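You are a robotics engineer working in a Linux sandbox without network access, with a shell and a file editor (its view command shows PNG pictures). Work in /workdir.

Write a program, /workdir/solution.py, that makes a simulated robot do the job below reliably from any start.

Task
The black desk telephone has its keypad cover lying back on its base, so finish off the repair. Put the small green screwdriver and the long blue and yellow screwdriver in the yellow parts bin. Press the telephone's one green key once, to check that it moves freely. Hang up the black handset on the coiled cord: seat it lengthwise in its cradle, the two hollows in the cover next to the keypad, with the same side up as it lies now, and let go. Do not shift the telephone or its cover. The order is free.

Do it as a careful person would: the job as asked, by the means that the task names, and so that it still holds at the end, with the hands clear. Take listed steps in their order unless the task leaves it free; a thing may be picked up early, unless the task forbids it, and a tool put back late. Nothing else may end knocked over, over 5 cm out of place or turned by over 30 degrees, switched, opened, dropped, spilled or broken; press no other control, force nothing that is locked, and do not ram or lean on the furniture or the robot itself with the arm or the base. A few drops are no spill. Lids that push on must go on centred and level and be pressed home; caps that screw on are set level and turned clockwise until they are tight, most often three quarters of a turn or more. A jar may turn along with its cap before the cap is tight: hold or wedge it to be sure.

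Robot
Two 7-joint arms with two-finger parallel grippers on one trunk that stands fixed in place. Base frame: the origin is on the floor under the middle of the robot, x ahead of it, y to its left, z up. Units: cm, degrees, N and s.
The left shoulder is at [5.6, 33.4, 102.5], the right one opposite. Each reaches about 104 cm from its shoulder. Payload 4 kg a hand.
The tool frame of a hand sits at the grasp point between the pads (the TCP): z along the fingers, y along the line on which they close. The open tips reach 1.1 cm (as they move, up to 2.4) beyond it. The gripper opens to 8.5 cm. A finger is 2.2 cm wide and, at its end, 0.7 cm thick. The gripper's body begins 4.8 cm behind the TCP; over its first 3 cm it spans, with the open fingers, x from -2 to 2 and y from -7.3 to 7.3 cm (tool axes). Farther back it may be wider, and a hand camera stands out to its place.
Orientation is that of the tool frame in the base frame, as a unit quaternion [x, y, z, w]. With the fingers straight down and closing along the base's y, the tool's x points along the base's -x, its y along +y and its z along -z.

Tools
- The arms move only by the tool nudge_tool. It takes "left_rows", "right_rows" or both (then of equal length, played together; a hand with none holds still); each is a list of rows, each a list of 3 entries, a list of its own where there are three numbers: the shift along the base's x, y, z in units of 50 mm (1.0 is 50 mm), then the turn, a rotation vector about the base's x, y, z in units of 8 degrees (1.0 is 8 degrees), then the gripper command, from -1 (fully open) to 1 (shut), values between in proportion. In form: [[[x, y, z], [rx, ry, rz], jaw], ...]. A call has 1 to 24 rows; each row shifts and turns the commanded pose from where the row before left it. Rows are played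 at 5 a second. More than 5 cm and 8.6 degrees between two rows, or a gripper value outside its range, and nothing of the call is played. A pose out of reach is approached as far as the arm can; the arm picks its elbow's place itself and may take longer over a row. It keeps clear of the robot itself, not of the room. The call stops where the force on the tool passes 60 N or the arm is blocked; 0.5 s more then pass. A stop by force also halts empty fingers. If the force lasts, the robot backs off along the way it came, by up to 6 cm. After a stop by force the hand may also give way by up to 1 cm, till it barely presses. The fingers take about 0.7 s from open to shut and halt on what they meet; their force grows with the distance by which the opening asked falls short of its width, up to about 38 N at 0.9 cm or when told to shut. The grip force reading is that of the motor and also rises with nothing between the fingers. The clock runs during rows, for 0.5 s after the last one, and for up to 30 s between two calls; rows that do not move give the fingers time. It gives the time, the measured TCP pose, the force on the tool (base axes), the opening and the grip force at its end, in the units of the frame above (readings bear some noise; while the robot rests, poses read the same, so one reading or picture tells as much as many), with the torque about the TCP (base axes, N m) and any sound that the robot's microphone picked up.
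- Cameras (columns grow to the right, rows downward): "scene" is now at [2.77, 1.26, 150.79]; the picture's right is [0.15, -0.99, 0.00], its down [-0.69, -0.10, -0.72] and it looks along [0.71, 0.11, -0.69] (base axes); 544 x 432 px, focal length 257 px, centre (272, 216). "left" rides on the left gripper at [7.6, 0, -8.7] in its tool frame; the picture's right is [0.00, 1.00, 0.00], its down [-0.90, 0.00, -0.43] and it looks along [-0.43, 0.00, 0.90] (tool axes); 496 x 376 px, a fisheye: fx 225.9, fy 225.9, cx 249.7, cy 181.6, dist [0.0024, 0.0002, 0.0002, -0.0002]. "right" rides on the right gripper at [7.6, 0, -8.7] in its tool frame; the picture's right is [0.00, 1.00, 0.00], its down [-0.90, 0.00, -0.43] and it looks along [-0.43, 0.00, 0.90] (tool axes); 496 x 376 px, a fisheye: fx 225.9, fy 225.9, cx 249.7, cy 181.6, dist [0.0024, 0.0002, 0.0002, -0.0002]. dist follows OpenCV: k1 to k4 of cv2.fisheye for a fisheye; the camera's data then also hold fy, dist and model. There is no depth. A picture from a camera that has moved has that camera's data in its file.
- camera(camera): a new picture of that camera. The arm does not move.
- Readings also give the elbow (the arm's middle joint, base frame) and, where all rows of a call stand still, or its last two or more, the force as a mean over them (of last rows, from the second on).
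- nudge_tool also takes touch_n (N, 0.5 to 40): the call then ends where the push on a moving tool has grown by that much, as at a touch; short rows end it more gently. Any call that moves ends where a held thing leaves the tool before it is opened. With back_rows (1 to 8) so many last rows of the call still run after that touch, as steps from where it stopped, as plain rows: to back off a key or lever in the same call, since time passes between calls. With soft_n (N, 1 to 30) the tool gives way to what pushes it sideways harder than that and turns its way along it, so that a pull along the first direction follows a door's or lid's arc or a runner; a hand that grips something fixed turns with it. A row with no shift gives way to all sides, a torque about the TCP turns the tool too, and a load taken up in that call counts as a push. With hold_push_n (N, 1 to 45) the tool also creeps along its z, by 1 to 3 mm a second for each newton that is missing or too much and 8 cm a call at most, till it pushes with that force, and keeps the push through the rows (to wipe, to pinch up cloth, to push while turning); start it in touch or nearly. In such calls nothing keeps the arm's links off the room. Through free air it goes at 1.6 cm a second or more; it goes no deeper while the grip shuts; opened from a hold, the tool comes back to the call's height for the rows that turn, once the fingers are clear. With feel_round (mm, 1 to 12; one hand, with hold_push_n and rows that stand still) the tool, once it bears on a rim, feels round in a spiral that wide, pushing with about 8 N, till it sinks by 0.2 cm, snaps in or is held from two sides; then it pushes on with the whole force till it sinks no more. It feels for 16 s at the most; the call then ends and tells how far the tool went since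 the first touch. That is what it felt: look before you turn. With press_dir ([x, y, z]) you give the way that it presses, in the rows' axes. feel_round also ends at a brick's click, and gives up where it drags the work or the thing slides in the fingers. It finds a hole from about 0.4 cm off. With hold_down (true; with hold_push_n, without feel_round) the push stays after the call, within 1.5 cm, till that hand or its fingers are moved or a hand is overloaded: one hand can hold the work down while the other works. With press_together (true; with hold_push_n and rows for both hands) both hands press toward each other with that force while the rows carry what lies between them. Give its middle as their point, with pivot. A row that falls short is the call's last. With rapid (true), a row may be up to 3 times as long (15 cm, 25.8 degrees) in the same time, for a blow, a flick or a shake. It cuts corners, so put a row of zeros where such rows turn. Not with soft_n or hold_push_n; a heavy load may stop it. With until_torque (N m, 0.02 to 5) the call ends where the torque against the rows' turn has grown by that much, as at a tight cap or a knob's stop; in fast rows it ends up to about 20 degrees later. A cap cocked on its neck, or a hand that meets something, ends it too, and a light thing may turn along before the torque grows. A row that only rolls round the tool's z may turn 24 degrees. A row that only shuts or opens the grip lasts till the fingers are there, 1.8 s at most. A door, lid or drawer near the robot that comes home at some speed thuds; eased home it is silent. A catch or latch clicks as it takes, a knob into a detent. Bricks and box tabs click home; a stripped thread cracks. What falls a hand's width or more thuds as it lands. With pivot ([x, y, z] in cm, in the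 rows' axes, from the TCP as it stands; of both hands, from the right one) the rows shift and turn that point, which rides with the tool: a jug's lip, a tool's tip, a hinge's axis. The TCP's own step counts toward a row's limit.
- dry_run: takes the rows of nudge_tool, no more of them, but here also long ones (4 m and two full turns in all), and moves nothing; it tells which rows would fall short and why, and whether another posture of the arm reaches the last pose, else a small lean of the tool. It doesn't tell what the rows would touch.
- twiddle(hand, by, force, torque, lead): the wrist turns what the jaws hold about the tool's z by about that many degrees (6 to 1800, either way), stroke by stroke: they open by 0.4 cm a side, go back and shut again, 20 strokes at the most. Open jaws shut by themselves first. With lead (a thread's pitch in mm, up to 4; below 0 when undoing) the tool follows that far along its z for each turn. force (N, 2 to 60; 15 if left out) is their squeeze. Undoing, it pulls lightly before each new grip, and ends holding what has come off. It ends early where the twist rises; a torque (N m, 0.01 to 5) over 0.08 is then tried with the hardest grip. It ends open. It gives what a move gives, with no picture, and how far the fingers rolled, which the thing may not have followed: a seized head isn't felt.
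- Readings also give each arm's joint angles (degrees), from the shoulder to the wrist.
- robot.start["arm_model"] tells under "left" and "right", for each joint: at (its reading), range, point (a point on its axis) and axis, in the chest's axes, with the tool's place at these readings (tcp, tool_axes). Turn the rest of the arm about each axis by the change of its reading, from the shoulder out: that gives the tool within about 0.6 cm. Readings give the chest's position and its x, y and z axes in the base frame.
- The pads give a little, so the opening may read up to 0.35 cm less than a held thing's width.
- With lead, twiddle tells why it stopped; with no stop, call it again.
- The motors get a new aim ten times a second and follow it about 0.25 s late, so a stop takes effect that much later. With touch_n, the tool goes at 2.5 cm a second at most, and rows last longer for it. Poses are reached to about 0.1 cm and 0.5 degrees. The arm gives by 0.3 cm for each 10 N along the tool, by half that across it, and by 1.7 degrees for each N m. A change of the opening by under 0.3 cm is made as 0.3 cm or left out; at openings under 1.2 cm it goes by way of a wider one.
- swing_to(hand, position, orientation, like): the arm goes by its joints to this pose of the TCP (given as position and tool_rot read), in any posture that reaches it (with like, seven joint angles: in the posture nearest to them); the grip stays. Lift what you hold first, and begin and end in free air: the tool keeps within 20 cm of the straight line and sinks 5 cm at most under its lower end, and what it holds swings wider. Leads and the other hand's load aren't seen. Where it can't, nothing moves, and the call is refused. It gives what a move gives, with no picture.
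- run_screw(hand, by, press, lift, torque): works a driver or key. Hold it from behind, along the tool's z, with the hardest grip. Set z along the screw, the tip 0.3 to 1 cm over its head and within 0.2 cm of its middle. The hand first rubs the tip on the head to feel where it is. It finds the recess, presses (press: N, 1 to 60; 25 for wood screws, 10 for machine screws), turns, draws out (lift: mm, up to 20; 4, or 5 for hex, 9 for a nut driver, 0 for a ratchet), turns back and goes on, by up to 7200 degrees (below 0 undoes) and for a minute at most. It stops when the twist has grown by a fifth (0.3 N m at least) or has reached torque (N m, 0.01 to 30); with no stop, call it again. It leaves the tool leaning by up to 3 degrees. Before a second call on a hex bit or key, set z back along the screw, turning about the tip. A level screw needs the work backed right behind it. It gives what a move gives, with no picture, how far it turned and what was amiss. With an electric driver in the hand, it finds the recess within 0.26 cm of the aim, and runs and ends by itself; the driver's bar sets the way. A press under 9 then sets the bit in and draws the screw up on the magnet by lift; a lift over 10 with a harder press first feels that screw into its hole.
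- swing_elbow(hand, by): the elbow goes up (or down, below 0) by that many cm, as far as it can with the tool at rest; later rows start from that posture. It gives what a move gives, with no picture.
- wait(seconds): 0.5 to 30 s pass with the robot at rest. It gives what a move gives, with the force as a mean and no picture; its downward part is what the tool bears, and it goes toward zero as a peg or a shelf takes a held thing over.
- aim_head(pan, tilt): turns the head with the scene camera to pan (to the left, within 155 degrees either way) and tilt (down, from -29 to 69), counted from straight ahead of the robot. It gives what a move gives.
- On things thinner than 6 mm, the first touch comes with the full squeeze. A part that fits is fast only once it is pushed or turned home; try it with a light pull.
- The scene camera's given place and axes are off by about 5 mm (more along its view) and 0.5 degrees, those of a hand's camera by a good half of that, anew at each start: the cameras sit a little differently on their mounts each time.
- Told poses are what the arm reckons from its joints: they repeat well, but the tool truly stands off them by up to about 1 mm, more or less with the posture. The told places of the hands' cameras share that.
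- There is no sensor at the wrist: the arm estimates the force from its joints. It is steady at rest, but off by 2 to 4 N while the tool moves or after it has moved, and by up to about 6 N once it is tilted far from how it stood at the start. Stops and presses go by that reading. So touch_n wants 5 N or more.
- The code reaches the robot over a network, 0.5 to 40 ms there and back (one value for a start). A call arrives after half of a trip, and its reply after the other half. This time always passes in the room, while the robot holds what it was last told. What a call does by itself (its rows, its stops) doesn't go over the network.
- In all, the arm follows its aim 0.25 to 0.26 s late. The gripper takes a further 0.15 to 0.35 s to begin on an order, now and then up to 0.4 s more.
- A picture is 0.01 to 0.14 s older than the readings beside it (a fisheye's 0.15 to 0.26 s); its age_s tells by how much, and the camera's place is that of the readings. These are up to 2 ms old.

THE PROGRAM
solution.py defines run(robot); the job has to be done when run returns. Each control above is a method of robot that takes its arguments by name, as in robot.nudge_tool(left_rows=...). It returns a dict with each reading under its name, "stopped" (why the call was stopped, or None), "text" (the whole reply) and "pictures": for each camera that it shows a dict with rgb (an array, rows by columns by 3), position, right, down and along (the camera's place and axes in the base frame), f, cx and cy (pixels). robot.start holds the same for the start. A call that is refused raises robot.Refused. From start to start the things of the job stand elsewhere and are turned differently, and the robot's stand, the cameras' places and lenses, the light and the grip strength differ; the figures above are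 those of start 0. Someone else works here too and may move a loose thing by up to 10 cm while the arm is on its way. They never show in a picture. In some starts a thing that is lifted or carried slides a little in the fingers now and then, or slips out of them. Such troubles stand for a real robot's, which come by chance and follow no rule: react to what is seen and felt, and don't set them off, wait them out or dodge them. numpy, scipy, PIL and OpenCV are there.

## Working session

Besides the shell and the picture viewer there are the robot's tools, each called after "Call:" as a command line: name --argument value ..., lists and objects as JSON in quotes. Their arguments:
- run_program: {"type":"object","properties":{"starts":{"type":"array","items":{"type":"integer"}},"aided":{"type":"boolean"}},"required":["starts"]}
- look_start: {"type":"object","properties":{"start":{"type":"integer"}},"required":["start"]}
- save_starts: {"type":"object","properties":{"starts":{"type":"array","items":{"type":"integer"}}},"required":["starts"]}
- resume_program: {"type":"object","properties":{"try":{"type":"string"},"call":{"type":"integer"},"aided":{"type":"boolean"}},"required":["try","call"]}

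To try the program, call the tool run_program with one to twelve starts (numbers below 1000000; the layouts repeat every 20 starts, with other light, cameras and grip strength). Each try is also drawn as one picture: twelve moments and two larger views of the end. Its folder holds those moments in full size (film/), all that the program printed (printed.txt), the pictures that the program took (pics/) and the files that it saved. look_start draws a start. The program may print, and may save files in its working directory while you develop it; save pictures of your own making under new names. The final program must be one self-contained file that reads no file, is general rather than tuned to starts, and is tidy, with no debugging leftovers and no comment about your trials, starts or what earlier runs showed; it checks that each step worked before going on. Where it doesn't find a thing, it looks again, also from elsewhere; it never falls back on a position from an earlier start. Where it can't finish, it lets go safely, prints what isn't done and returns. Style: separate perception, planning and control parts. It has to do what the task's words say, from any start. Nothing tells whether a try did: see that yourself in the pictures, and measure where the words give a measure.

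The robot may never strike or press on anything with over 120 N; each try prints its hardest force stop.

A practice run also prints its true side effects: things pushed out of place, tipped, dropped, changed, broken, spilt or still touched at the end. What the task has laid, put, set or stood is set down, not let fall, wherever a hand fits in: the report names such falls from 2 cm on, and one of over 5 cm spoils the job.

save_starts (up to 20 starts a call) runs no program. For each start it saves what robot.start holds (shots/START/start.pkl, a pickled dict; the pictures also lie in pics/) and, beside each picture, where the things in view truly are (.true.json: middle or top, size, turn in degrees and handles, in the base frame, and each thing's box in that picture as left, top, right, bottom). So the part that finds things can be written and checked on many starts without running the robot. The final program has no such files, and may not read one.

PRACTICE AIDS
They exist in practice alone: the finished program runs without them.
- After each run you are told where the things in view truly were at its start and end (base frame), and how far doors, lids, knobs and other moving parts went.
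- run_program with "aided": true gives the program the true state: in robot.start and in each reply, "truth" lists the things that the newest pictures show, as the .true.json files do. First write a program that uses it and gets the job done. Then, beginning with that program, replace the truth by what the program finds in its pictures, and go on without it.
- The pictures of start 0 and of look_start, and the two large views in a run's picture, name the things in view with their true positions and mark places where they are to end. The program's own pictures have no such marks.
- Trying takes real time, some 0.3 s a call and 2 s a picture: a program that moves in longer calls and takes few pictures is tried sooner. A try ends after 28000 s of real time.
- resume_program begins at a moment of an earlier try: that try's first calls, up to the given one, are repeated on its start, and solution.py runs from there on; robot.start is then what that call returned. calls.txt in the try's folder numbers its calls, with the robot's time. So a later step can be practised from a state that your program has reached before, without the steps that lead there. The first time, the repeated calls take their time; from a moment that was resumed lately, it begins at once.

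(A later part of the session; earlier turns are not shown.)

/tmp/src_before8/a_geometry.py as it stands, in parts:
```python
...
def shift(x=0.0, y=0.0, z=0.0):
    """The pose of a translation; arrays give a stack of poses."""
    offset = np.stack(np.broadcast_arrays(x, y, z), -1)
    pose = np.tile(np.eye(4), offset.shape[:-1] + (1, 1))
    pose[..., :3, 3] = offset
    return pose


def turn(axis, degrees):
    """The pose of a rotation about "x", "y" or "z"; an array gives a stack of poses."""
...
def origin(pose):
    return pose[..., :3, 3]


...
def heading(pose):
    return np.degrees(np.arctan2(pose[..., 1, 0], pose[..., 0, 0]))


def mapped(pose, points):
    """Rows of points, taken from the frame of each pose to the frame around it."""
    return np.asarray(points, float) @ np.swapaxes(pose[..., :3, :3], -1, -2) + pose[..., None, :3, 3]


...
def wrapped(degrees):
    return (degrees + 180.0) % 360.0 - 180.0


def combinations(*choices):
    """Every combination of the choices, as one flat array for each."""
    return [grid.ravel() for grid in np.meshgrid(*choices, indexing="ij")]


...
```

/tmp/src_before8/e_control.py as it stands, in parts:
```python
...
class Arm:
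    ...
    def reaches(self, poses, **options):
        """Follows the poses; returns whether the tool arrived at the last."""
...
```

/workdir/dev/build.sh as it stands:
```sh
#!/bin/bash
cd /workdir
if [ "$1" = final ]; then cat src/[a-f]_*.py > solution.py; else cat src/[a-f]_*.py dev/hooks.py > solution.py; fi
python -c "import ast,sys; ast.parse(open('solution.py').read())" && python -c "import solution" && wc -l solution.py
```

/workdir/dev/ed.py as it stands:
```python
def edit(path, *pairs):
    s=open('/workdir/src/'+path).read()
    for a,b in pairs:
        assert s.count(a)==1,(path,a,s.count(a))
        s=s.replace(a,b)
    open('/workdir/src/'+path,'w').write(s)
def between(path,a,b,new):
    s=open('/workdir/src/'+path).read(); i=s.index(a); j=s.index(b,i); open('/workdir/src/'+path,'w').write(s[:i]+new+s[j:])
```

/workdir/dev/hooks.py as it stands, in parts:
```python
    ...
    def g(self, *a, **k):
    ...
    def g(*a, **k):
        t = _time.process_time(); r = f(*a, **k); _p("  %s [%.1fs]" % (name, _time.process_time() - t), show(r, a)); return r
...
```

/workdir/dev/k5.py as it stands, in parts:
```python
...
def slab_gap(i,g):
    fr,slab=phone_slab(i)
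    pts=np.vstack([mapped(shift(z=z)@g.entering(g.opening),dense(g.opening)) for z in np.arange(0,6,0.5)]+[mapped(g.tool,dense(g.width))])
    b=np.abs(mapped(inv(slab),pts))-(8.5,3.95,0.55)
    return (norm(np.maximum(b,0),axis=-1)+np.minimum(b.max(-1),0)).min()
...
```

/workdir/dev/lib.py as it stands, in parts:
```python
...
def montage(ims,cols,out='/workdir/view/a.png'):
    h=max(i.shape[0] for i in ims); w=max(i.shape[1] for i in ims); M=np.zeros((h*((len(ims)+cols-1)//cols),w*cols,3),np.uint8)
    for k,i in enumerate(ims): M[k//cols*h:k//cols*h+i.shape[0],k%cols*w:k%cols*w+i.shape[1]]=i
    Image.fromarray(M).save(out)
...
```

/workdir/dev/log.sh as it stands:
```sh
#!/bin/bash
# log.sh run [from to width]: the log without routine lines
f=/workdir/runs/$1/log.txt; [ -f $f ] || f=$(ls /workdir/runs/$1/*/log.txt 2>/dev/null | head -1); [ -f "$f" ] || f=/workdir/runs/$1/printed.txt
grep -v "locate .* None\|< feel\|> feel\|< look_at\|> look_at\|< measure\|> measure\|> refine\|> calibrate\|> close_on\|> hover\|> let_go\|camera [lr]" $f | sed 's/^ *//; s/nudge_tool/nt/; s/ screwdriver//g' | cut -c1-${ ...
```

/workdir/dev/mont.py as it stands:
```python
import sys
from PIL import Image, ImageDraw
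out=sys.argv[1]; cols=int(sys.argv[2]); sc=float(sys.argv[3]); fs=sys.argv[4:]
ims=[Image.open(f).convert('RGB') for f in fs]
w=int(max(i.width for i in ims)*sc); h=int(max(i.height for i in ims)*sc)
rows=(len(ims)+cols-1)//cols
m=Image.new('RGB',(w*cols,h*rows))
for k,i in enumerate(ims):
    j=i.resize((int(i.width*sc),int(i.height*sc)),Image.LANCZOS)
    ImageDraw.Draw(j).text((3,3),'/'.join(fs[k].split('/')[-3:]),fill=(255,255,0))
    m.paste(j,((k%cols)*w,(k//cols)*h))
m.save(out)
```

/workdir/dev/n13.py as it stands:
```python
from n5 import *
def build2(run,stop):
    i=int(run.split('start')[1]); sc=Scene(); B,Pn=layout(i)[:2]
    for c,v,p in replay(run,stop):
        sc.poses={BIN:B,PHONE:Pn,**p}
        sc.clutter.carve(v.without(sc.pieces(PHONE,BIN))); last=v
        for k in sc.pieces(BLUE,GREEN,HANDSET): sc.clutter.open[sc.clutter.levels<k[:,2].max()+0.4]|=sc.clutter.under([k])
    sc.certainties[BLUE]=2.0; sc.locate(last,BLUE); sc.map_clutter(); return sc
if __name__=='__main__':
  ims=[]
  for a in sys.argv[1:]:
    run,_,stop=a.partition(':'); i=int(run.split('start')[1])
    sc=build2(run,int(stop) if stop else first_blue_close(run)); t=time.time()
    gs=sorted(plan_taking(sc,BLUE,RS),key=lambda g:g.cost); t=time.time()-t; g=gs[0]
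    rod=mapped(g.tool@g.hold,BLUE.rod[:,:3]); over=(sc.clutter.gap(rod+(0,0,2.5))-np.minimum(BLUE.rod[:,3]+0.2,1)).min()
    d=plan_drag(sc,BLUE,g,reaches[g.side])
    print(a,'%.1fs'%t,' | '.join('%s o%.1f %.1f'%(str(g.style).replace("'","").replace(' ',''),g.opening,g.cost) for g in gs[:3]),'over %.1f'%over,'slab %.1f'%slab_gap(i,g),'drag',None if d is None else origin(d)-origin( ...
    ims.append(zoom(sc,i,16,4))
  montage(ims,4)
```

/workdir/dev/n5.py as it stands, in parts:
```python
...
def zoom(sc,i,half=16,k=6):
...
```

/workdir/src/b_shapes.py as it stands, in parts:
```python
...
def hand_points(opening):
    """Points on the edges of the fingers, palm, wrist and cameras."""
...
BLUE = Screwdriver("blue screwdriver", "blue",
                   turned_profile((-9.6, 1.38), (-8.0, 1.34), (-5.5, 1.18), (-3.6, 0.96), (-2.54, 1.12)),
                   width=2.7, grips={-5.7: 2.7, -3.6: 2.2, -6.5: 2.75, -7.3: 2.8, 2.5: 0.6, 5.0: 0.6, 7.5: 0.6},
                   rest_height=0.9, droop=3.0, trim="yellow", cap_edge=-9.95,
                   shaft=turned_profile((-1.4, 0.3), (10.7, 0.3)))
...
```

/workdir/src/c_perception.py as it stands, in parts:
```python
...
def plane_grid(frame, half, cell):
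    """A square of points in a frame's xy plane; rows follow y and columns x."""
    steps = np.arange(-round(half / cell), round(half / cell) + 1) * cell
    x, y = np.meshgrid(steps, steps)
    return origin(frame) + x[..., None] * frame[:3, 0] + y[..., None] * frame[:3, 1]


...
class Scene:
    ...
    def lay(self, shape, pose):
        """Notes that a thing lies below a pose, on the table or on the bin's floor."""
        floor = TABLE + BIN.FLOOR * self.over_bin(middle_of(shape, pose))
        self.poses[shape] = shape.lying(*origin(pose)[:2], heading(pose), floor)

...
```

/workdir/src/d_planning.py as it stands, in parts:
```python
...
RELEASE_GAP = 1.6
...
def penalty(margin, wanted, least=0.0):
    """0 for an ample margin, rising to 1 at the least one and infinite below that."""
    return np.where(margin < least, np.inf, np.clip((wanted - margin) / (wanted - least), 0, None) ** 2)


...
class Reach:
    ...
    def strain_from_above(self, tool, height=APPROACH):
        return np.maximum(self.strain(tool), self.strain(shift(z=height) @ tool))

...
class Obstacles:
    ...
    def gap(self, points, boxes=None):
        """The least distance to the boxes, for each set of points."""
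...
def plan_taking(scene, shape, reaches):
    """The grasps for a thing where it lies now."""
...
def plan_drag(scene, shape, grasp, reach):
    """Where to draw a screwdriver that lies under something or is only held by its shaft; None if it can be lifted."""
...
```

```bash
cd /workdir && dev/log.sh 021_start34 151 215 175; cd dev; python n13.py 021_start34:92 021_start34:115 021_start34:136 021_start34:145;  ls ../runs/021_start34/pics | head -80 | tr '\n' ' '
```

```text
#121 nt R t=295 rows 3 at [73.28, -15.56, 84.82] F [-0.5, -0.4, -1.1] w 4.47 j3 -3
#122 nt R t=297 rows 7 at [73.21, -15.51, 92.45] F [-0.7, -0.3, -0.9] w 4.47 j3 -3
#123 nt R t=298 rows 2 at [73.28, -15.56, 95.4] F [-0.5, -0.1, -0.2] w 4.43 j3 -4
#124 nt R t=300 rows 3 at [73.28, -15.57, 95.38] F [-0.6, 0.1, 0.1] w 8.53 j3 -4
> stow blue
> check_bin
#125 swing_to R t=302 at [58.45, 19.9, 99.94] F [-1.1, 0.1, -0.5] w 8.53 j3 -1
locate parts bin (60.40 22.33 75.00|yaw -44.7 pitch -0.0)
locate green (55.85 19.32 75.93|yaw -97.1 pitch 3.0)
in bin ['green']
> pick_up blue function
> find blue
#128 swing_to R t=308 at [69.31, -17.09, 95.5] F [1.4, 1.5, 0.7] w 8.53 j3 -0
locate parts bin (60.43 22.02 75.00|yaw -44.7 pitch -0.0)
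#131 swing_to R t=314 at [73.31, -13.12, 95.5] F [-0.4, -0.5, 0.3] w 8.53 j3 -1
locate parts bin (60.27 22.02 75.00|yaw -45.0 pitch -0.0)
#134 swing_to R t=319 at [57.94, -12.73, 95.5] F [0.5, 1.1, 0.7] w 8.53 j3 -1
locate blue (68.72 -22.58 75.90|yaw -159.0 pitch 3.0)
locate parts bin (60.45 22.36 75.00|yaw -44.5 pitch -0.0)
#137 swing_to R t=324 at [71.46, -20.98, 95.42] F [1.0, -0.9, 0.8] w 8.53 j3 -0
locate blue (68.79 -22.88 75.90|yaw -156.7 pitch 3.0)
locate parts bin (60.45 22.36 75.00|yaw -44.5 pitch -0.0)
#140 swing_to R t=332 at [76.07, -22.49, 95.72] F [-1.2, 0.5, -0.1] w 8.53 j3 -2
locate blue (69.27 -23.53 75.90|yaw -151.5 pitch 3.0)
locate parts bin (60.45 22.36 75.00|yaw -44.5 pitch -0.0)
< refine Grasp('right', -7.3, 180, 18) open 8.5 cost 2.36 tool (76.45 -22.47 77.73|yaw 27.2 pitch -18.0)
#143 nt R t=339 rows 6 at [76.38, -22.42, 85.73] F [-0.1, -1.2, -0.4] w 8.53 j3 -4
locate blue (68.97 -23.16 75.90|yaw -154.4 pitch 3.0)
locate parts bin (60.45 22.36 75.00|yaw -44.5 pitch -0.0)
< refine Grasp('right', -7.3, 180, 18) open 8.5 cost 2.21 tool (76.20 -22.47 77.73|yaw 24.3 pitch -18.0)
#146 nt R t=344 rows 1 at [76.13, -22.49, 85.71] F [0.2, -0.2, 0.3] w 8.53 j3 -2
< hover_over Grasp('right', -7.3, 180, 18) open 8.5 cost 2.21 tool (76.20 -22.47 77.73|yaw 24.3 pitch -18.0)
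#147 nt R t=350 rows 24 at [76.7, -22.65, 78.61] F [-0.2, -1.0, 1.2] w 8.61 j3 -3 STOPPED row 23 (right hand): the force on the tool changed by as much as
< close_on False
> find blue
#148 nt R t=353 rows 15 at [76.67, -22.64, 95.51] F [1.0, -0.3, 0.4] w 8.53 j3 -2
#149 swing_to R t=355 at [71.46, -21.03, 95.5] F [0.3, -0.4, -1.8] w 8.53 j3 0
locate blue (68.79 -22.79 75.90|yaw -157.3 pitch 3.0)
locate parts bin (60.45 22.36 75.00|yaw -44.5 pitch -0.0)
#152 swing_to R t=364 at [76.35, -22.34, 95.5] F [0.1, 0.1, -0.4] w 8.53 j3 -3
locate blue (69.23 -23.58 75.90|yaw -151.5 pitch 3.0)
locate parts bin (60.45 22.36 75.00|yaw -44.5 pitch -0.0)
< refine Grasp('right', -7.3, 180, 6) open 8.5 cost 1.89 tool (76.70 -22.35 77.61|yaw 28.1 pitch -6.0)
#155 nt R t=371 rows 6 at [76.72, -22.35, 85.7] F [0.9, 0.8, 0.6] w 8.53 j3 -1
locate blue (69.03 -23.04 75.90|yaw -155.0 pitch 3.0)
< refine Grasp('right', -7.3, 180, 6) open 8.5 cost 1.70 tool (76.54 -22.18 77.44|yaw 25.0 pitch -6.0)
#158 nt R t=377 rows 2 at [76.5, -22.22, 85.47] F [0.3, -0.2, 0.3] w 8.53 j3 2
< hover_over Grasp('right', -7.3, 180, 6) open 8.5 cost 1.70 tool (76.54 -22.18 77.44|yaw 25.0 pitch -6.0)
#159 nt R t=382 rows 24 at [76.84, -22.46, 78.37] F [-0.7, 1.7, 3.5] w 8.57 j3 2 STOPPED row 21 (right hand): the force on the tool changed by as much as
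< close_on False
> find blue
#160 nt R t=386 rows 15 at [76.84, -22.44, 95.46] F [-0.1, -0.7, 1.8] w 8.53 j3 2
#161 nt R t=387 rows 1 at [76.86, -22.4, 95.5] F [-0.8, -0.3, 2.1] w 8.53 j3 2
#162 swing_to R t=390 at [71.54, -21.04, 95.54] F [-0.4, 1.0, -0.2] w 8.53 j3 -0
locate blue (68.80 -22.80 75.90|yaw -157.1 pitch 3.0)
locate parts bin (60.45 22.36 75.00|yaw -44.5 pitch -0.0)
#165 swing_to R t=398 at [74.95, -23.07, 96.25] F [-2.1, 0.5, -0.8] w 8.53 j3 -1
locate blue (68.86 -22.79 75.90|yaw -157.1 pitch 3.0)
locate parts bin (60.44 22.00 75.00|yaw -44.4 pitch -0.0)
< refine Grasp('right', -6.5, 180, 30) open 8.4 cost 3.51 tool (74.98 -23.06 77.89|yaw 18.3 pitch -29.7)
#168 nt R t=403 rows 3 at [74.93, -23.05, 96.26] F [-2.0, 0.5, -0.8] w 8.53 j3 -1
#169 nt R t=405 rows 6 at [74.94, -23.04, 85.91] F [0.6, -0.3, 0.1] w 8.53 j3 -6
locate blue (68.90 -23.12 75.90|yaw -154.9 pitch 3.0)
locate parts bin (60.44 22.00 75.00|yaw -44.4 pitch -0.0)
< refine Grasp('right', -6.5, 180, 30) open 8.4 cost 3.15 tool (75.02 -23.16 77.89|yaw 20.5 pitch -29.7)
021_start34:92 3.1s (right,-5.7,0,-12) o3.5 1.8 | (right,-5.7,180,12) o3.5 1.8 | (right,-5.7,180,6) o3.5 1.8 over 1.4 slab 1.0 drag None
021_start34:115 2.8s (right,-7.3,180,0) o3.6 2.1 | (right,-7.3,0,0) o3.6 2.3 | (right,-7.3,180,6) o3.6 3.0 over 2.4 slab 0.7 drag None
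021_start34:136 2.2s (right,7.5,180,-6) o1.4 7.4 | (right,7.5,180,-12) o1.4 7.4 | (right,5.0,180,6) o1.4 7.4 over -1.0 slab 0.4 drag [2.  2.  0.3]
021_start34:145 2.0s (right,5.0,180,6) o1.4 6.7 | (right,5.0,180,12) o1.4 6.7 | (right,7.5,180,-6) o1.4 7.0 over -1.0 slab 0.2 drag [1.  1.5 0.3]
000_left.json 000_left.png 000_right.json 000_right.png 000_scene.json 000_scene.png 007_scene.json 007_scene.png 011_left.json 011_left.png 015_left.json 015_left.png 019_left.json 019_left.png 025_right.json 025_right.png 029_right.json 029_right.png 033_right.json 033_right.png 038_right.json 038_right.png 054_right.json 054_right.png 057_right.json 057_right.png 062_left.json 062_left.png 067_left.json 067_left.png 071_left.json 071_left.png 076_left.json 076_left.png 084_left.json 084_left.png 095_left.json 095_left.png 097_left.json 097_left.png 101_left.json 101_left.png 104_left.json 104_left.png 109_right.json 109_right.png 114_right.json 114_right.png 118_right.json 118_right.png 129_right.json 129_right.png 132_right.json 132_right.png 136_right.json 136_right.png 140_right.json 140_right.png 145_right.json 145_right.png 156_right.json 156_right.png 159_right.json 159_right.png 162_right.json 162_right.png 166_right.json 166_right.png 169_right.json 169_right.png 172_right.json 172_right.png 176_right.json 176_right.png 182_right.json 182_right.png 186_right.json 186_right.png 189_right.json 189_right.png 
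```

```bash
cd /workdir && python dev/mont.py view/b.png 3 1.0 runs/021_start34/pics/{109,136,140,166,169,172}_right.png
```

```text
(no output)
```

View /workdir/view/b.png

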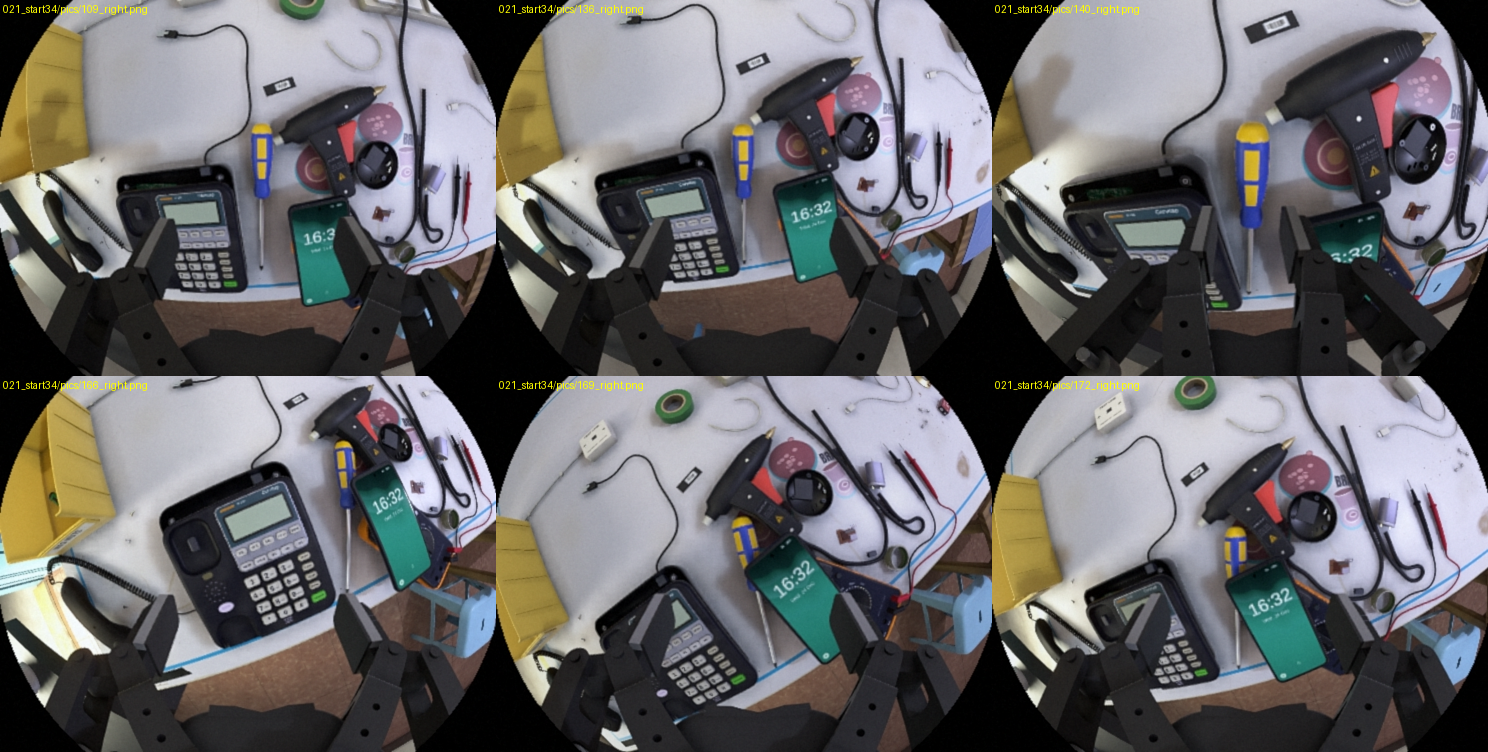

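View /workdir/view/a.png

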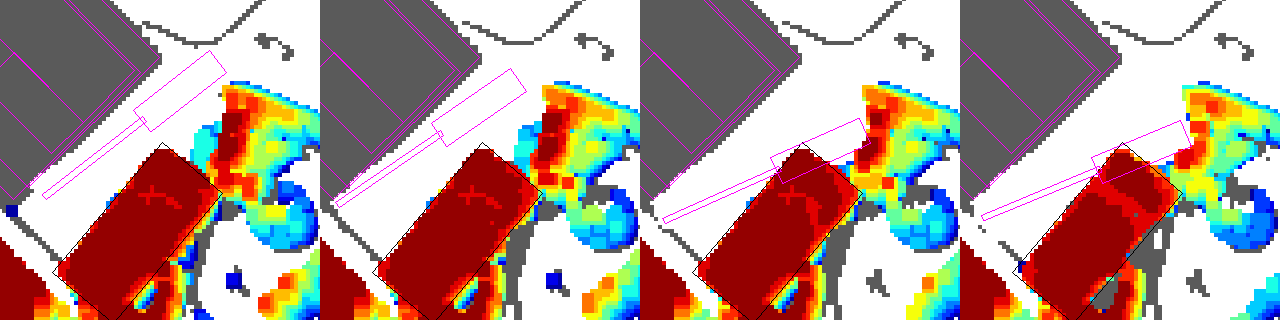

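```bash
cd /workdir/dev && cp -r ../src /tmp/src_before9 && python - <<'E'
from ed import *
between('d_planning.py','    offsets = plane_grid(shift(z=0.3), 6.0, 0.5)','\n\ndef choose_grasp','''    x, y, yaw = combinations(np.arange(-5.0, 5.1, 0.5), np.arange(-5.0, 5.1, 0.5), np.arange(-24, 25, 4))
    pivot = shift(*origin(grasp.tool))
    moves = pivot @ shift(x, y, 0.3) @ turn("z", yaw) @ inv(pivot)
    rods, tools = mapped(moves, rod), moves @ grasp.tool
    off_things = obstacles.gap(rods[..., None, :]) - radii
    room = np.minimum(scene.clutter.gap(rods + (0, 0, 1.5)) - radii, off_things)
    cost = (2 * penalty(room, 1.0 + 1.5 * radii, -1.5).sum(1) + penalty(off_things.min(1), 1.0, 0.2)
            + obstacles.cost(mapped(tools, hand_points(grasp.width + RELEASE_GAP))) + reach.strain_from_above(tools)
            + 0.1 * np.hypot(x, y) + 0.01 * np.abs(yaw))
    return tools[np.argmin(cost)] if np.isfinite(cost.min()) else grasp.tool
''')
E
cat > n14.py <<'E'
from n13 import *
ims=[]
for a in sys.argv[1:]:
    run,_,stop=a.partition(':'); i=int(run.split('start')[1])
    sc=build2(run,int(stop))
    for k in range(2):
        gs=sorted(plan_taking(sc,BLUE,RS),key=lambda g:g.cost); g=gs[0]; t=time.time()
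        d=plan_drag(sc,BLUE,g,reaches[g.side]); t=time.time()-t
        print(a,'%.1fs'%t,' | '.join('%s o%.1f %.1f'%(str(g.style).replace("'","").replace(' ',''),g.opening,g.cost) for g in gs[:3]),'slab %.1f'%slab_gap(i,g),'drag',None if d is None else (origin(d)-origin(g.tool),wrapped(heading(d)-heading(g.tool))),flush=True)
        ims.append(zoom(sc,i,16,4))
        if d is None: break
        sc.lay(BLUE,d@g.hold); g.tool=d; print('  slab at end %.1f'%slab_gap(i,g))
montage(ims,4)
E
python n14.py 021_start34:136 021_start34:145 021_start34:154 021_start34:164
```

```text
021_start34:136 0.8s (right,7.5,180,-6) o1.4 7.4 | (right,7.5,180,-12) o1.4 7.4 | (right,5.0,180,6) o1.4 7.4 slab 0.4 drag (array([-0.5, -0.5,  0.3]), np.float64(20.0))
  slab at end 0.8
021_start34:136 0.0s (right,-7.3,0,0) o3.6 2.6 | (right,-7.3,180,0) o3.6 2.6 | (right,-7.3,180,-6) o3.6 3.1 slab 0.3 drag None
021_start34:145 1.4s (right,5.0,180,6) o1.4 6.7 | (right,5.0,180,12) o1.4 6.7 | (right,7.5,180,-6) o1.4 7.0 slab 0.2 drag (array([0. , 1. , 0.3]), np.float64(20.0))
  slab at end 0.9
021_start34:145 0.0s (right,-7.3,0,-6) o4.2 0.8 | (right,-7.3,180,6) o4.2 0.8 | (right,-6.5,0,0) o3.5 1.2 slab 0.9 drag None
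021_start34:154 1.1s (right,7.5,180,6) o1.4 7.6 | (right,7.5,180,12) o1.4 8.0 | (right,7.5,180,-6) o1.4 8.1 slab -0.0 drag (array([-2. , -0.5,  0.3]), np.float64(16.0))
  slab at end 1.2
021_start34:154 1.1s (right,7.5,180,12) o1.4 5.8 | (right,7.5,0,-12) o1.4 5.8 | (right,7.5,0,-6) o1.4 5.9 slab 0.1 drag (array([0. , 0.5, 0.3]), np.float64(0.0))
  slab at end 0.5
021_start34:164 1.0s (right,5.0,180,6) o1.4 6.7 | (right,5.0,180,12) o1.4 6.7 | (right,7.5,180,6) o1.4 6.8 slab 0.2 drag (array([-0.5,  0.5,  0.3]), np.float64(20.0))
  slab at end 1.0
021_start34:164 0.0s (right,-7.3,180,0) o3.6 1.4 | (right,-7.3,0,0) o3.6 1.4 | (right,-7.3,0,-6) o3.6 1.6 slab 0.8 drag None
```

View /workdir/view/a.png

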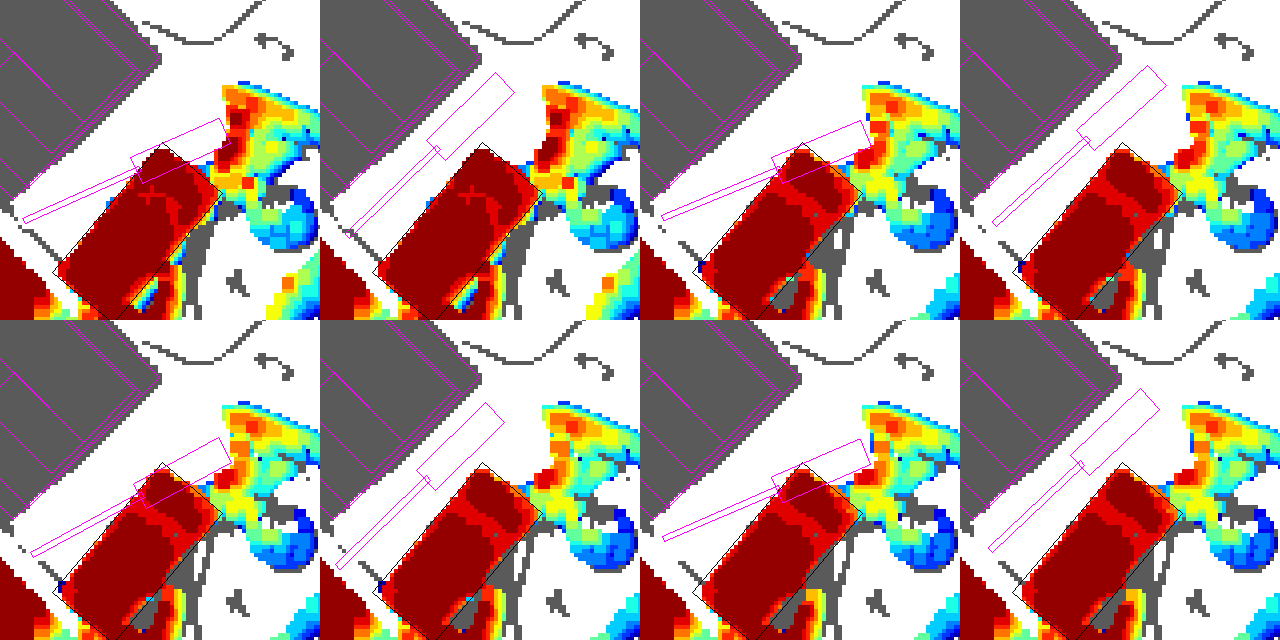

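```bash
cd /workdir && dev/build.sh && sed -n 120,126p runs/021_start34/calls.txt | cut -c1-150
```

```text
1963 solution.py
120 293.6 s wait
121 295.4 s nudge_tool
122 297.3 s nudge_tool
123 298.3 s nudge_tool
124 300.0 s nudge_tool
125 302.3 s swing_to
126 303.3 s wait
```

Call:
resume_program --try "021_start34" --call 124 --aided true

```text
start 34: the program ran to its end; ended at 850 s after 217 calls; force stops 0; side effects: none; picture: runs/024_start34/film.png
truly, at the start (base frame, cm): green screwdriver middle [73.7, 13.6, 75.6], turned 122.0 degrees; parts bin middle [60.5, 22.3, 81.2], turned -45.0 degrees; blue screwdriver middle [69.5, -18.2, 75.9], turned -141.0 degrees; telephone handset middle [40.8, 7.0, 77.0], turned 166.0 degrees; handset cradle top [53.4, -9.9, 77.7], turned -45.0 degrees; star key middle [52.8, -17.1, 78.2], slid to -0.0 (shut 0.0, open 0.2); seven key middle [54.1, -15.8, 78.3], slid to -0.0 (shut 0.0, open 0.2); four key middle [55.4, -14.5, 78.5], slid to -0.0 (shut 0.0, open 0.2); zero key middle [54.3, -18.6, 78.2], slid to -0.0 (shut 0.0, open 0.2); eight key middle [55.6, -17.4, 78.3], slid to -0.0 (shut 0.0, open 0.2); one key middle [56.7, -13.2, 78.7], slid to -0.0 (shut 0.0, open 0.2); five key middle [56.9, -16.1, 78.5], slid to -0.0 (shut 0.0, open 0.2); hash key middle [55.9, -20.2, 78.2], slid to -0.0 (shut 0.0, open 0.2); nine key middle [57.2, -18.9, 78.3], slid to -0.0 (shut 0.0, open 0.2); two key middle [58.2, -14.8, 78.7], slid to -0.0 (shut 0.0, open 0.2); three key middle [59.8, -16.4, 78.7], slid to -0.0 (shut 0.0, open 0.2)
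truly, at the end (base frame, cm): green screwdriver middle [55.4, 19.2, 76.0], turned -98.0 degrees; parts bin middle [60.5, 22.3, 81.2], turned -45.0 degrees; blue screwdriver middle [60.7, 22.9, 76.3], turned 75.0 degrees; speaker key middle [57.7, -21.9, 78.2], slid to -0.0 (shut 0.0, open 0.2); telephone handset middle [53.2, -10.0, 79.7], turned -45.0 degrees; handset cradle top [53.3, -9.9, 77.7], turned -45.0 degrees
truly, parts that move: star key slides from 0 (shut) to 2 (open) mm: -0 at the start, -0 to -0 on the way, -0 at the end; seven key slides from 0 (shut) to 2 (open) mm: -0 at the start, -0 to -0 on the way, -0 at the end; four key slides from 0 (shut) to 2 (open) mm: -0 at the start, -0 to -0 on the way, -0 at the end; zero key slides from 0 (shut) to 2 (open) mm: -0 at the start, -0 to -0 on the way, -0 at the end; eight key slides from 0 (shut) to 2 (open) mm: -0 at the start, -0 to -0 on the way, -0 at the end; one key slides from 0 (shut) to 2 (open) mm: -0 at the start, -0 to -0 on the way, -0 at the end; five key slides from 0 (shut) to 2 (open) mm: -0 at the start, -0 to -0 on the way, -0 at the end; hash key slides from 0 (shut) to 2 (open) mm: -0 at the start, -0 to -0 on the way, -0 at the end
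Could not hang up the handset: it slipped out of the fingers
Done.
cpu 172 s
```

```bash
cd /workdir && dev/log.sh 024_start34 38 190 165 | grep -v "parts bin\|swing_to"
```

```text
> check_bin
locate green (55.91 19.30 75.93|yaw -96.9 pitch 3.0)
in bin ['green']
> lay_anew green
> pick_up green function
> find green
locate green (55.92 19.28 75.93|yaw -96.9 pitch 3.0)
locate green (55.82 19.22 75.93|yaw -97.0 pitch 3.0)
< refine Grasp('left', -2.2, 180, 18) open 3.0 cost 1.75 tool (56.22 20.70 78.13|yaw 81.0 pitch -17.9)
#47 nt L t=430 rows 3 at [56.29, 20.8, 95.72] F [-0.8, 1.2, 2.0] w 2.92 j3 3
#48 nt L t=431 rows 2 at [56.17, 20.67, 91.95] F [-2.2, 0.2, 0.8] w 2.92 j3 3
locate green (55.86 19.20 75.93|yaw -96.0 pitch 3.0)
< refine Grasp('left', -2.2, 180, 18) open 3.0 cost 1.73 tool (56.24 20.68 78.13|yaw 82.0 pitch -17.9)
#51 nt L t=443 rows 1 at [56.17, 20.68, 91.93] F [-0.4, 0.3, 0.1] w 2.92 j3 3
< hover_over Grasp('left', -2.2, 180, 18) open 3.0 cost 1.73 tool (56.24 20.68 78.13|yaw 82.0 pitch -17.9)
#52 nt L t=448 rows 24 at [56.15, 20.67, 82.13] F [-1.8, 0.7, 1.5] w 2.92 j3 2 | green [-3.4, 0.4, 5.3] span 2.1
#53 nt L t=451 rows 12 at [56.21, 20.7, 78.19] F [-1.2, 0.5, 1.0] w 2.92 j3 3 | green [-2.2, -0.0, 1.6] span 2.1
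#56 nt L t=454 rows 3 at [56.22, 20.68, 78.16] F [1.1, -0.9, 2.2] w 1.55 j3 3 | green [-2.2, -0.0, 1.6] span 2.1
< close_on True
#57 nt L t=455 rows 3 at [56.16, 20.67, 81.18] F [-0.6, 0.8, -0.2] w 1.55 j3 3 | green [-2.1, 0.0, 1.5] span 2.0
fit_held [0.2s] told (55.79 19.19 78.96|yaw -96.2 pitch 2.9) fitted (55.79 19.22 78.96|yaw -97.3 pitch 2.9) rel (-0.03 -0.00 0.00|yaw -1.1 pitch -0.0) fit 0.96
#60 nt L t=459 rows 8 at [56.19, 20.67, 78.21] F [-0.6, 1.9, 2.5] w 1.51 j3 2 | green [-2.2, -0.0, 1.5] span 2.2
#61 nt L t=460 rows 3 at [56.19, 20.67, 78.21] F [-0.4, 1.7, 1.9] w 3.13 j3 2 | green [-2.2, 0.0, 1.6] span 2.1
#62 nt L t=464 rows 16 at [56.18, 20.66, 96.05] F [-0.5, 0.7, -0.3] w 3.13 j3 3
#63 nt L t=466 rows 3 at [56.18, 20.66, 96.04] F [-1.0, 0.5, 0.8] w 8.53 j3 3
> check_bin
locate green (55.76 19.27 75.93|yaw -96.2 pitch 3.0)
in bin ['green']
> stow blue
> check_bin
locate green (55.76 19.31 75.93|yaw -96.3 pitch 3.0)
in bin ['green']
> pick_up blue function
> find blue
locate blue (68.89 -22.98 75.90|yaw -156.6 pitch 3.0)
locate blue (68.86 -22.85 75.90|yaw -157.3 pitch 3.0)
locate blue (68.79 -22.86 75.90|yaw -156.5 pitch 3.0)
< refine Grasp('right', 5.0, 180, 6) open 1.4 cost 7.57 tool (63.90 -24.68 77.71|yaw 24.4 pitch -5.9)
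#79 nt R t=512 rows 3 at [63.97, -24.57, 95.94] F [-1.9, 0.6, 0.3] w 1.41 j3 -0
#80 nt R t=514 rows 6 at [63.89, -24.8, 85.66] F [-0.1, 1.0, 0.4] w 1.41 j3 0 | blue  [4.2, -1.2, 10.2] span 5.2
locate blue (68.82 -22.99 75.90|yaw -154.8 pitch 3.0)
< refine Grasp('right', 5.0, 180, 6) open 1.4 cost 7.68 tool (63.97 -24.94 77.71|yaw 26.0 pitch -5.9)
#83 nt R t=522 rows 1 at [63.98, -25.04, 85.73] F [-1.1, 0.5, -1.4] w 1.41 j3 -1 | blue  [4.2, -1.2, 10.2] span 5.2
< hover_over Grasp('right', 5.0, 180, 6) open 1.4 cost 7.68 tool (63.97 -24.94 77.71|yaw 26.0 pitch -5.9)
#84 nt R t=527 rows 21 at [63.93, -25.03, 77.7] F [0.4, -0.3, 0.4] w 1.41 j3 0 | blue  [5.1, -0.1, 2.3] span 5.2
#87 nt R t=530 rows 3 at [63.94, -25.02, 77.71] F [0.1, -0.1, 0.3] w 0.57 j3 0 | blue  [5.0, -0.0, 2.4] span 5.2
< close_on True
#88 nt R t=532 rows 5 at [63.43, -24.5, 78.01] F [-0.3, 0.8, 1.9] w 0.53 j3 -7 | blue  [5.1, -0.0, 2.5] span 4.6
#89 nt R t=534 rows 3 at [63.43, -24.5, 78.01] F [-0.2, 0.9, 2.0] w 2.21 j3 -7 | blue  [5.0, -0.2, 2.7] span 5.2
#90 nt R t=538 rows 16 at [63.42, -24.5, 95.92] F [-0.2, 0.8, 0.6] w 2.21 j3 -11
#91 nt R t=540 rows 3 at [63.43, -24.49, 95.9] F [-0.2, 0.8, 0.5] w 8.53 j3 -11
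> find blue
locate blue (67.24 -20.81 75.90|yaw -134.3 pitch 3.0)
locate blue (67.23 -20.82 75.90|yaw -133.9 pitch 3.0)
< refine Grasp('right', -7.3, 0, 0) open 3.6 cost 2.07 tool (72.42 -15.70 77.66|yaw -133.9 pitch -0.0)
#98 nt R t=570 rows 3 at [72.46, -15.74, 95.62] F [1.5, -0.4, -0.5] w 3.57 j3 1
#99 nt R t=572 rows 6 at [72.44, -15.66, 85.6] F [-0.4, -0.9, 1.1] w 3.57 j3 2
locate blue (67.15 -20.76 75.90|yaw -134.5 pitch 3.0)
< refine Grasp('right', -7.3, 0, 0) open 3.6 cost 2.10 tool (72.39 -15.70 77.66|yaw -134.5 pitch -0.0)
#102 nt R t=581 rows 1 at [72.43, -15.68, 85.61] F [-0.5, -1.2, 1.3] w 3.57 j3 2
< hover_over Grasp('right', -7.3, 0, 0) open 3.6 cost 2.10 tool (72.39 -15.70 77.66|yaw -134.5 pitch -0.0)
#103 nt R t=586 rows 21 at [72.41, -15.67, 77.59] F [-0.1, -0.8, 1.8] w 3.57 j3 2 | blue  [7.3, -0.1, 1.7] span 5.2
#106 nt R t=589 rows 3 at [72.42, -15.68, 77.61] F [-0.7, -0.8, 1.2] w 2.73 j3 2 | blue  [7.3, -0.1, 1.7] span 5.0
< close_on True
#107 nt R t=591 rows 7 at [72.4, -15.66, 85.62] F [-1.3, -1.6, -0.7] w 2.73 j3 3 | blue  [7.3, -0.1, 1.7] span 5.0
fit_held [0.2s] told (67.16 -20.72 83.85|yaw -134.5 pitch 3.1) fitted (67.20 -20.82 83.85|yaw -134.1 pitch 3.1) rel (0.04 0.10 0.00|yaw 0.4 pitch 0.0) fit 0.96
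> lower_into_bin 3.50
into_bin Placement(5.22 tool (56.61 16.27 78.35|yaw 59.4 pitch -0.0) thing (60.61 22.42 76.62|yaw 59.4 pitch 3.0))
< lower_into_bin False
> hand_over
plan_onto_table [10.1s] Placement(1.85 tool (68.44 2.45 77.88|yaw 59.7 pitch -0.0) thing (72.27 8.70 75.90|yaw 60.0 pitch 3.0))
> lay_on_table (68.44 2.45 77.88|yaw 59.7 pitch -0.0)
> carry (68.44 2.45 85.88|yaw 59.7 pitch -0.0)
#110 nt R t=606 rows 18 at [70.62, -7.75, 85.65] F [0.3, 0.8, 1.0] w 2.69 j3 -5 | blue  [7.3, -0.0, 1.7] span 5.3
#111 nt R t=611 rows 18 at [68.72, 1.19, 85.88] F [-1.2, -0.2, 0.9] w 2.69 j3 -16 | blue  [7.3, -0.1, 1.7] span 4.2
#112 nt R t=612 rows 4 at [68.41, 2.52, 85.88] F [0.3, -0.3, -1.9] w 2.69 j3 -17 | blue  [7.3, -0.1, 1.7] span 5.0
#113 nt R t=617 rows 21 at [68.41, 2.49, 77.83] F [0.2, -0.1, -0.4] w 2.69 j3 -16 | blue  [7.2, -0.1, 1.7] span 5.0
#114 nt R t=618 rows 3 at [68.44, 2.5, 77.84] F [0.5, -0.3, -0.1] w 4.37 j3 -16 | blue  [7.2, 0.1, 2.0] span 5.2
#115 nt R t=622 rows 14 at [68.43, 2.46, 93.89] F [0.8, 1.3, 0.6] w 4.37 j3 -16
#116 nt R t=622 rows 1 at [68.46, 2.49, 96.1] F [-0.4, 0.5, 0.2] w 4.37 j3 -16
#117 nt R t=624 rows 3 at [68.41, 2.52, 96.15] F [-1.0, -0.9, -1.2] w 8.53 j3 -16
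> check_bin
locate green (55.78 19.30 75.93|yaw -96.5 pitch 3.0)
in bin ['green']
> pick_up blue function
> find blue
locate blue (72.44 8.57 75.90|yaw 60.4 pitch 3.0)
locate green (55.65 19.54 75.93|yaw -97.3 pitch 3.0)
locate blue (72.47 8.59 75.90|yaw 60.2 pitch 3.0)
< refine Grasp('right', -3.6, 0, 12) open 3.6 cost 0.34 tool (70.52 5.20 77.57|yaw 60.2 pitch -12.0)
#127 nt R t=659 rows 3 at [70.48, 5.19, 95.56] F [-0.1, -0.7, 1.4] w 3.59 j3 -0
#128 nt R t=660 rows 6 at [70.53, 5.17, 85.51] F [-1.1, -0.2, -0.5] w 3.59 j3 -0 | blue  [1.8, 0.0, 10.2] span 5.2
locate blue (72.42 8.61 75.90|yaw 60.4 pitch 3.0)
< refine Grasp('right', -3.6, 0, 12) open 3.6 cost 0.34 tool (70.49 5.21 77.57|yaw 60.4 pitch -12.0)
#131 nt R t=670 rows 1 at [70.51, 5.17, 85.57] F [-0.6, -0.6, 0.4] w 3.59 j3 -0 | blue  [1.8, 0.1, 10.3] span 5.2
< hover_over Grasp('right', -3.6, 0, 12) open 3.6 cost 0.34 tool (70.49 5.21 77.57|yaw 60.4 pitch -12.0)
#132 nt R t=675 rows 21 at [70.54, 5.19, 77.51] F [-1.6, 0.5, 0.6] w 3.59 j3 -1 | blue  [3.4, 0.1, 2.4] span 5.2
#135 nt R t=677 rows 1 at [70.54, 5.19, 77.52] F [-1.7, 0.4, 0.7] w 3.59 j3 -1 | blue  [3.4, 0.1, 2.4] span 5.2
#136 nt R t=678 rows 3 at [70.54, 5.19, 77.62] F [-1.2, -0.9, 0.2] w 2.08 j3 -1 | blue  [3.4, 0.2, 2.5] span 5.2
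< close_on True
#137 nt R t=681 rows 7 at [70.52, 5.19, 85.54] F [-2.0, -0.4, -0.5] w 2.08 j3 -1 | blue  [3.3, 0.2, 2.5] span 5.3
fit_held [0.3s] told (72.42 8.58 83.82|yaw 60.7 pitch 3.4) fitted (72.68 8.41 83.83|yaw 55.4 pitch 3.4) rel (-0.02 -0.31 -0.00|yaw -5.2 pitch 0.0) fit 0.92
> lower_into_bin 4.50
into_bin Placement(1.24 tool (58.76 19.17 78.54|yaw 80.3 pitch -9.9) thing (60.36 22.75 76.92|yaw 71.1 pitch 3.0))
> carry (58.20 18.61 92.34|yaw 80.3 pitch -9.9)
#140 nt R t=683 rows 4 at [70.45, 5.15, 90.4] F [0.1, -1.5, -2.1] w 2.08 j3 -1 | blue  [3.3, 0.2, 2.6] span 4.5
#141 nt R t=686 rows 10 at [58.26, 18.51, 92.21] F [-0.2, -1.0, -0.4] w 2.08 j3 4 | blue  [3.4, 0.1, 2.4] span 5.5
fit_held [0.3s] told (59.85 22.11 90.71|yaw 70.9 pitch 3.3) fitted (59.78 22.11 90.70|yaw 71.6 pitch 3.5) rel (-0.02 0.07 0.00|yaw 0.7 pitch 0.0) fit 0.98
into_bin Placement(1.19 tool (58.81 19.30 78.54|yaw 79.8 pitch -10.2) thing (60.37 22.88 76.91|yaw 71.2 pitch 3.0))
> carry (58.28 18.76 92.34|yaw 79.8 pitch -10.2)
#144 nt R t=688 rows 1 at [58.35, 18.76, 92.25] F [-1.1, 0.5, -0.4] w 2.08 j3 4 | blue  [3.4, 0.1, 2.5] span 5.3
#145 nt R t=692 rows 16 at [58.25, 18.76, 86.54] F [-0.5, -0.4, -1.2] w 2.08 j3 5 | green [-1.9, -5.2, 9.3] span 2.1 | blue  [3.4, 0.1, 2.5] span 5.4
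#146 nt R t=693 rows 2 at [58.9, 19.3, 86.53] F [-0.6, 0.5, -1.3] w 2.08 j3 5 | green [-2.6, -5.7, 9.0] span 2.1 | blue  [3.4, 0.2, 2.5] span 5.3
#147 nt R t=698 rows 21 at [58.89, 19.29, 78.56] F [1.0, 0.9, -1.3] w 2.08 j3 5 | green [-1.2, -3.6, 1.5] span 2.1 | blue  [3.4, 0.2, 2.5] span 5.3
#148 nt R t=700 rows 3 at [58.9, 19.28, 78.57] F [1.3, 0.4, 0.1] w 3.84 j3 5 | green [-1.1, -3.9, 1.4] span 2.1 | blue  [3.4, 0.3, 3.1] span 5.2
#149 nt R t=703 rows 16 at [58.83, 19.28, 96.7] F [-0.7, -1.6, -0.1] w 3.84 j3 4
#150 nt R t=705 rows 3 at [58.82, 19.29, 96.62] F [-0.2, -1.1, 0.1] w 8.53 j3 4
< lower_into_bin True
> check_bin
locate blue (60.53 22.83 76.20|yaw 73.4 pitch 3.0)
locate green (55.46 19.33 75.93|yaw -98.2 pitch 3.0)
in bin ['green', 'blue']
```

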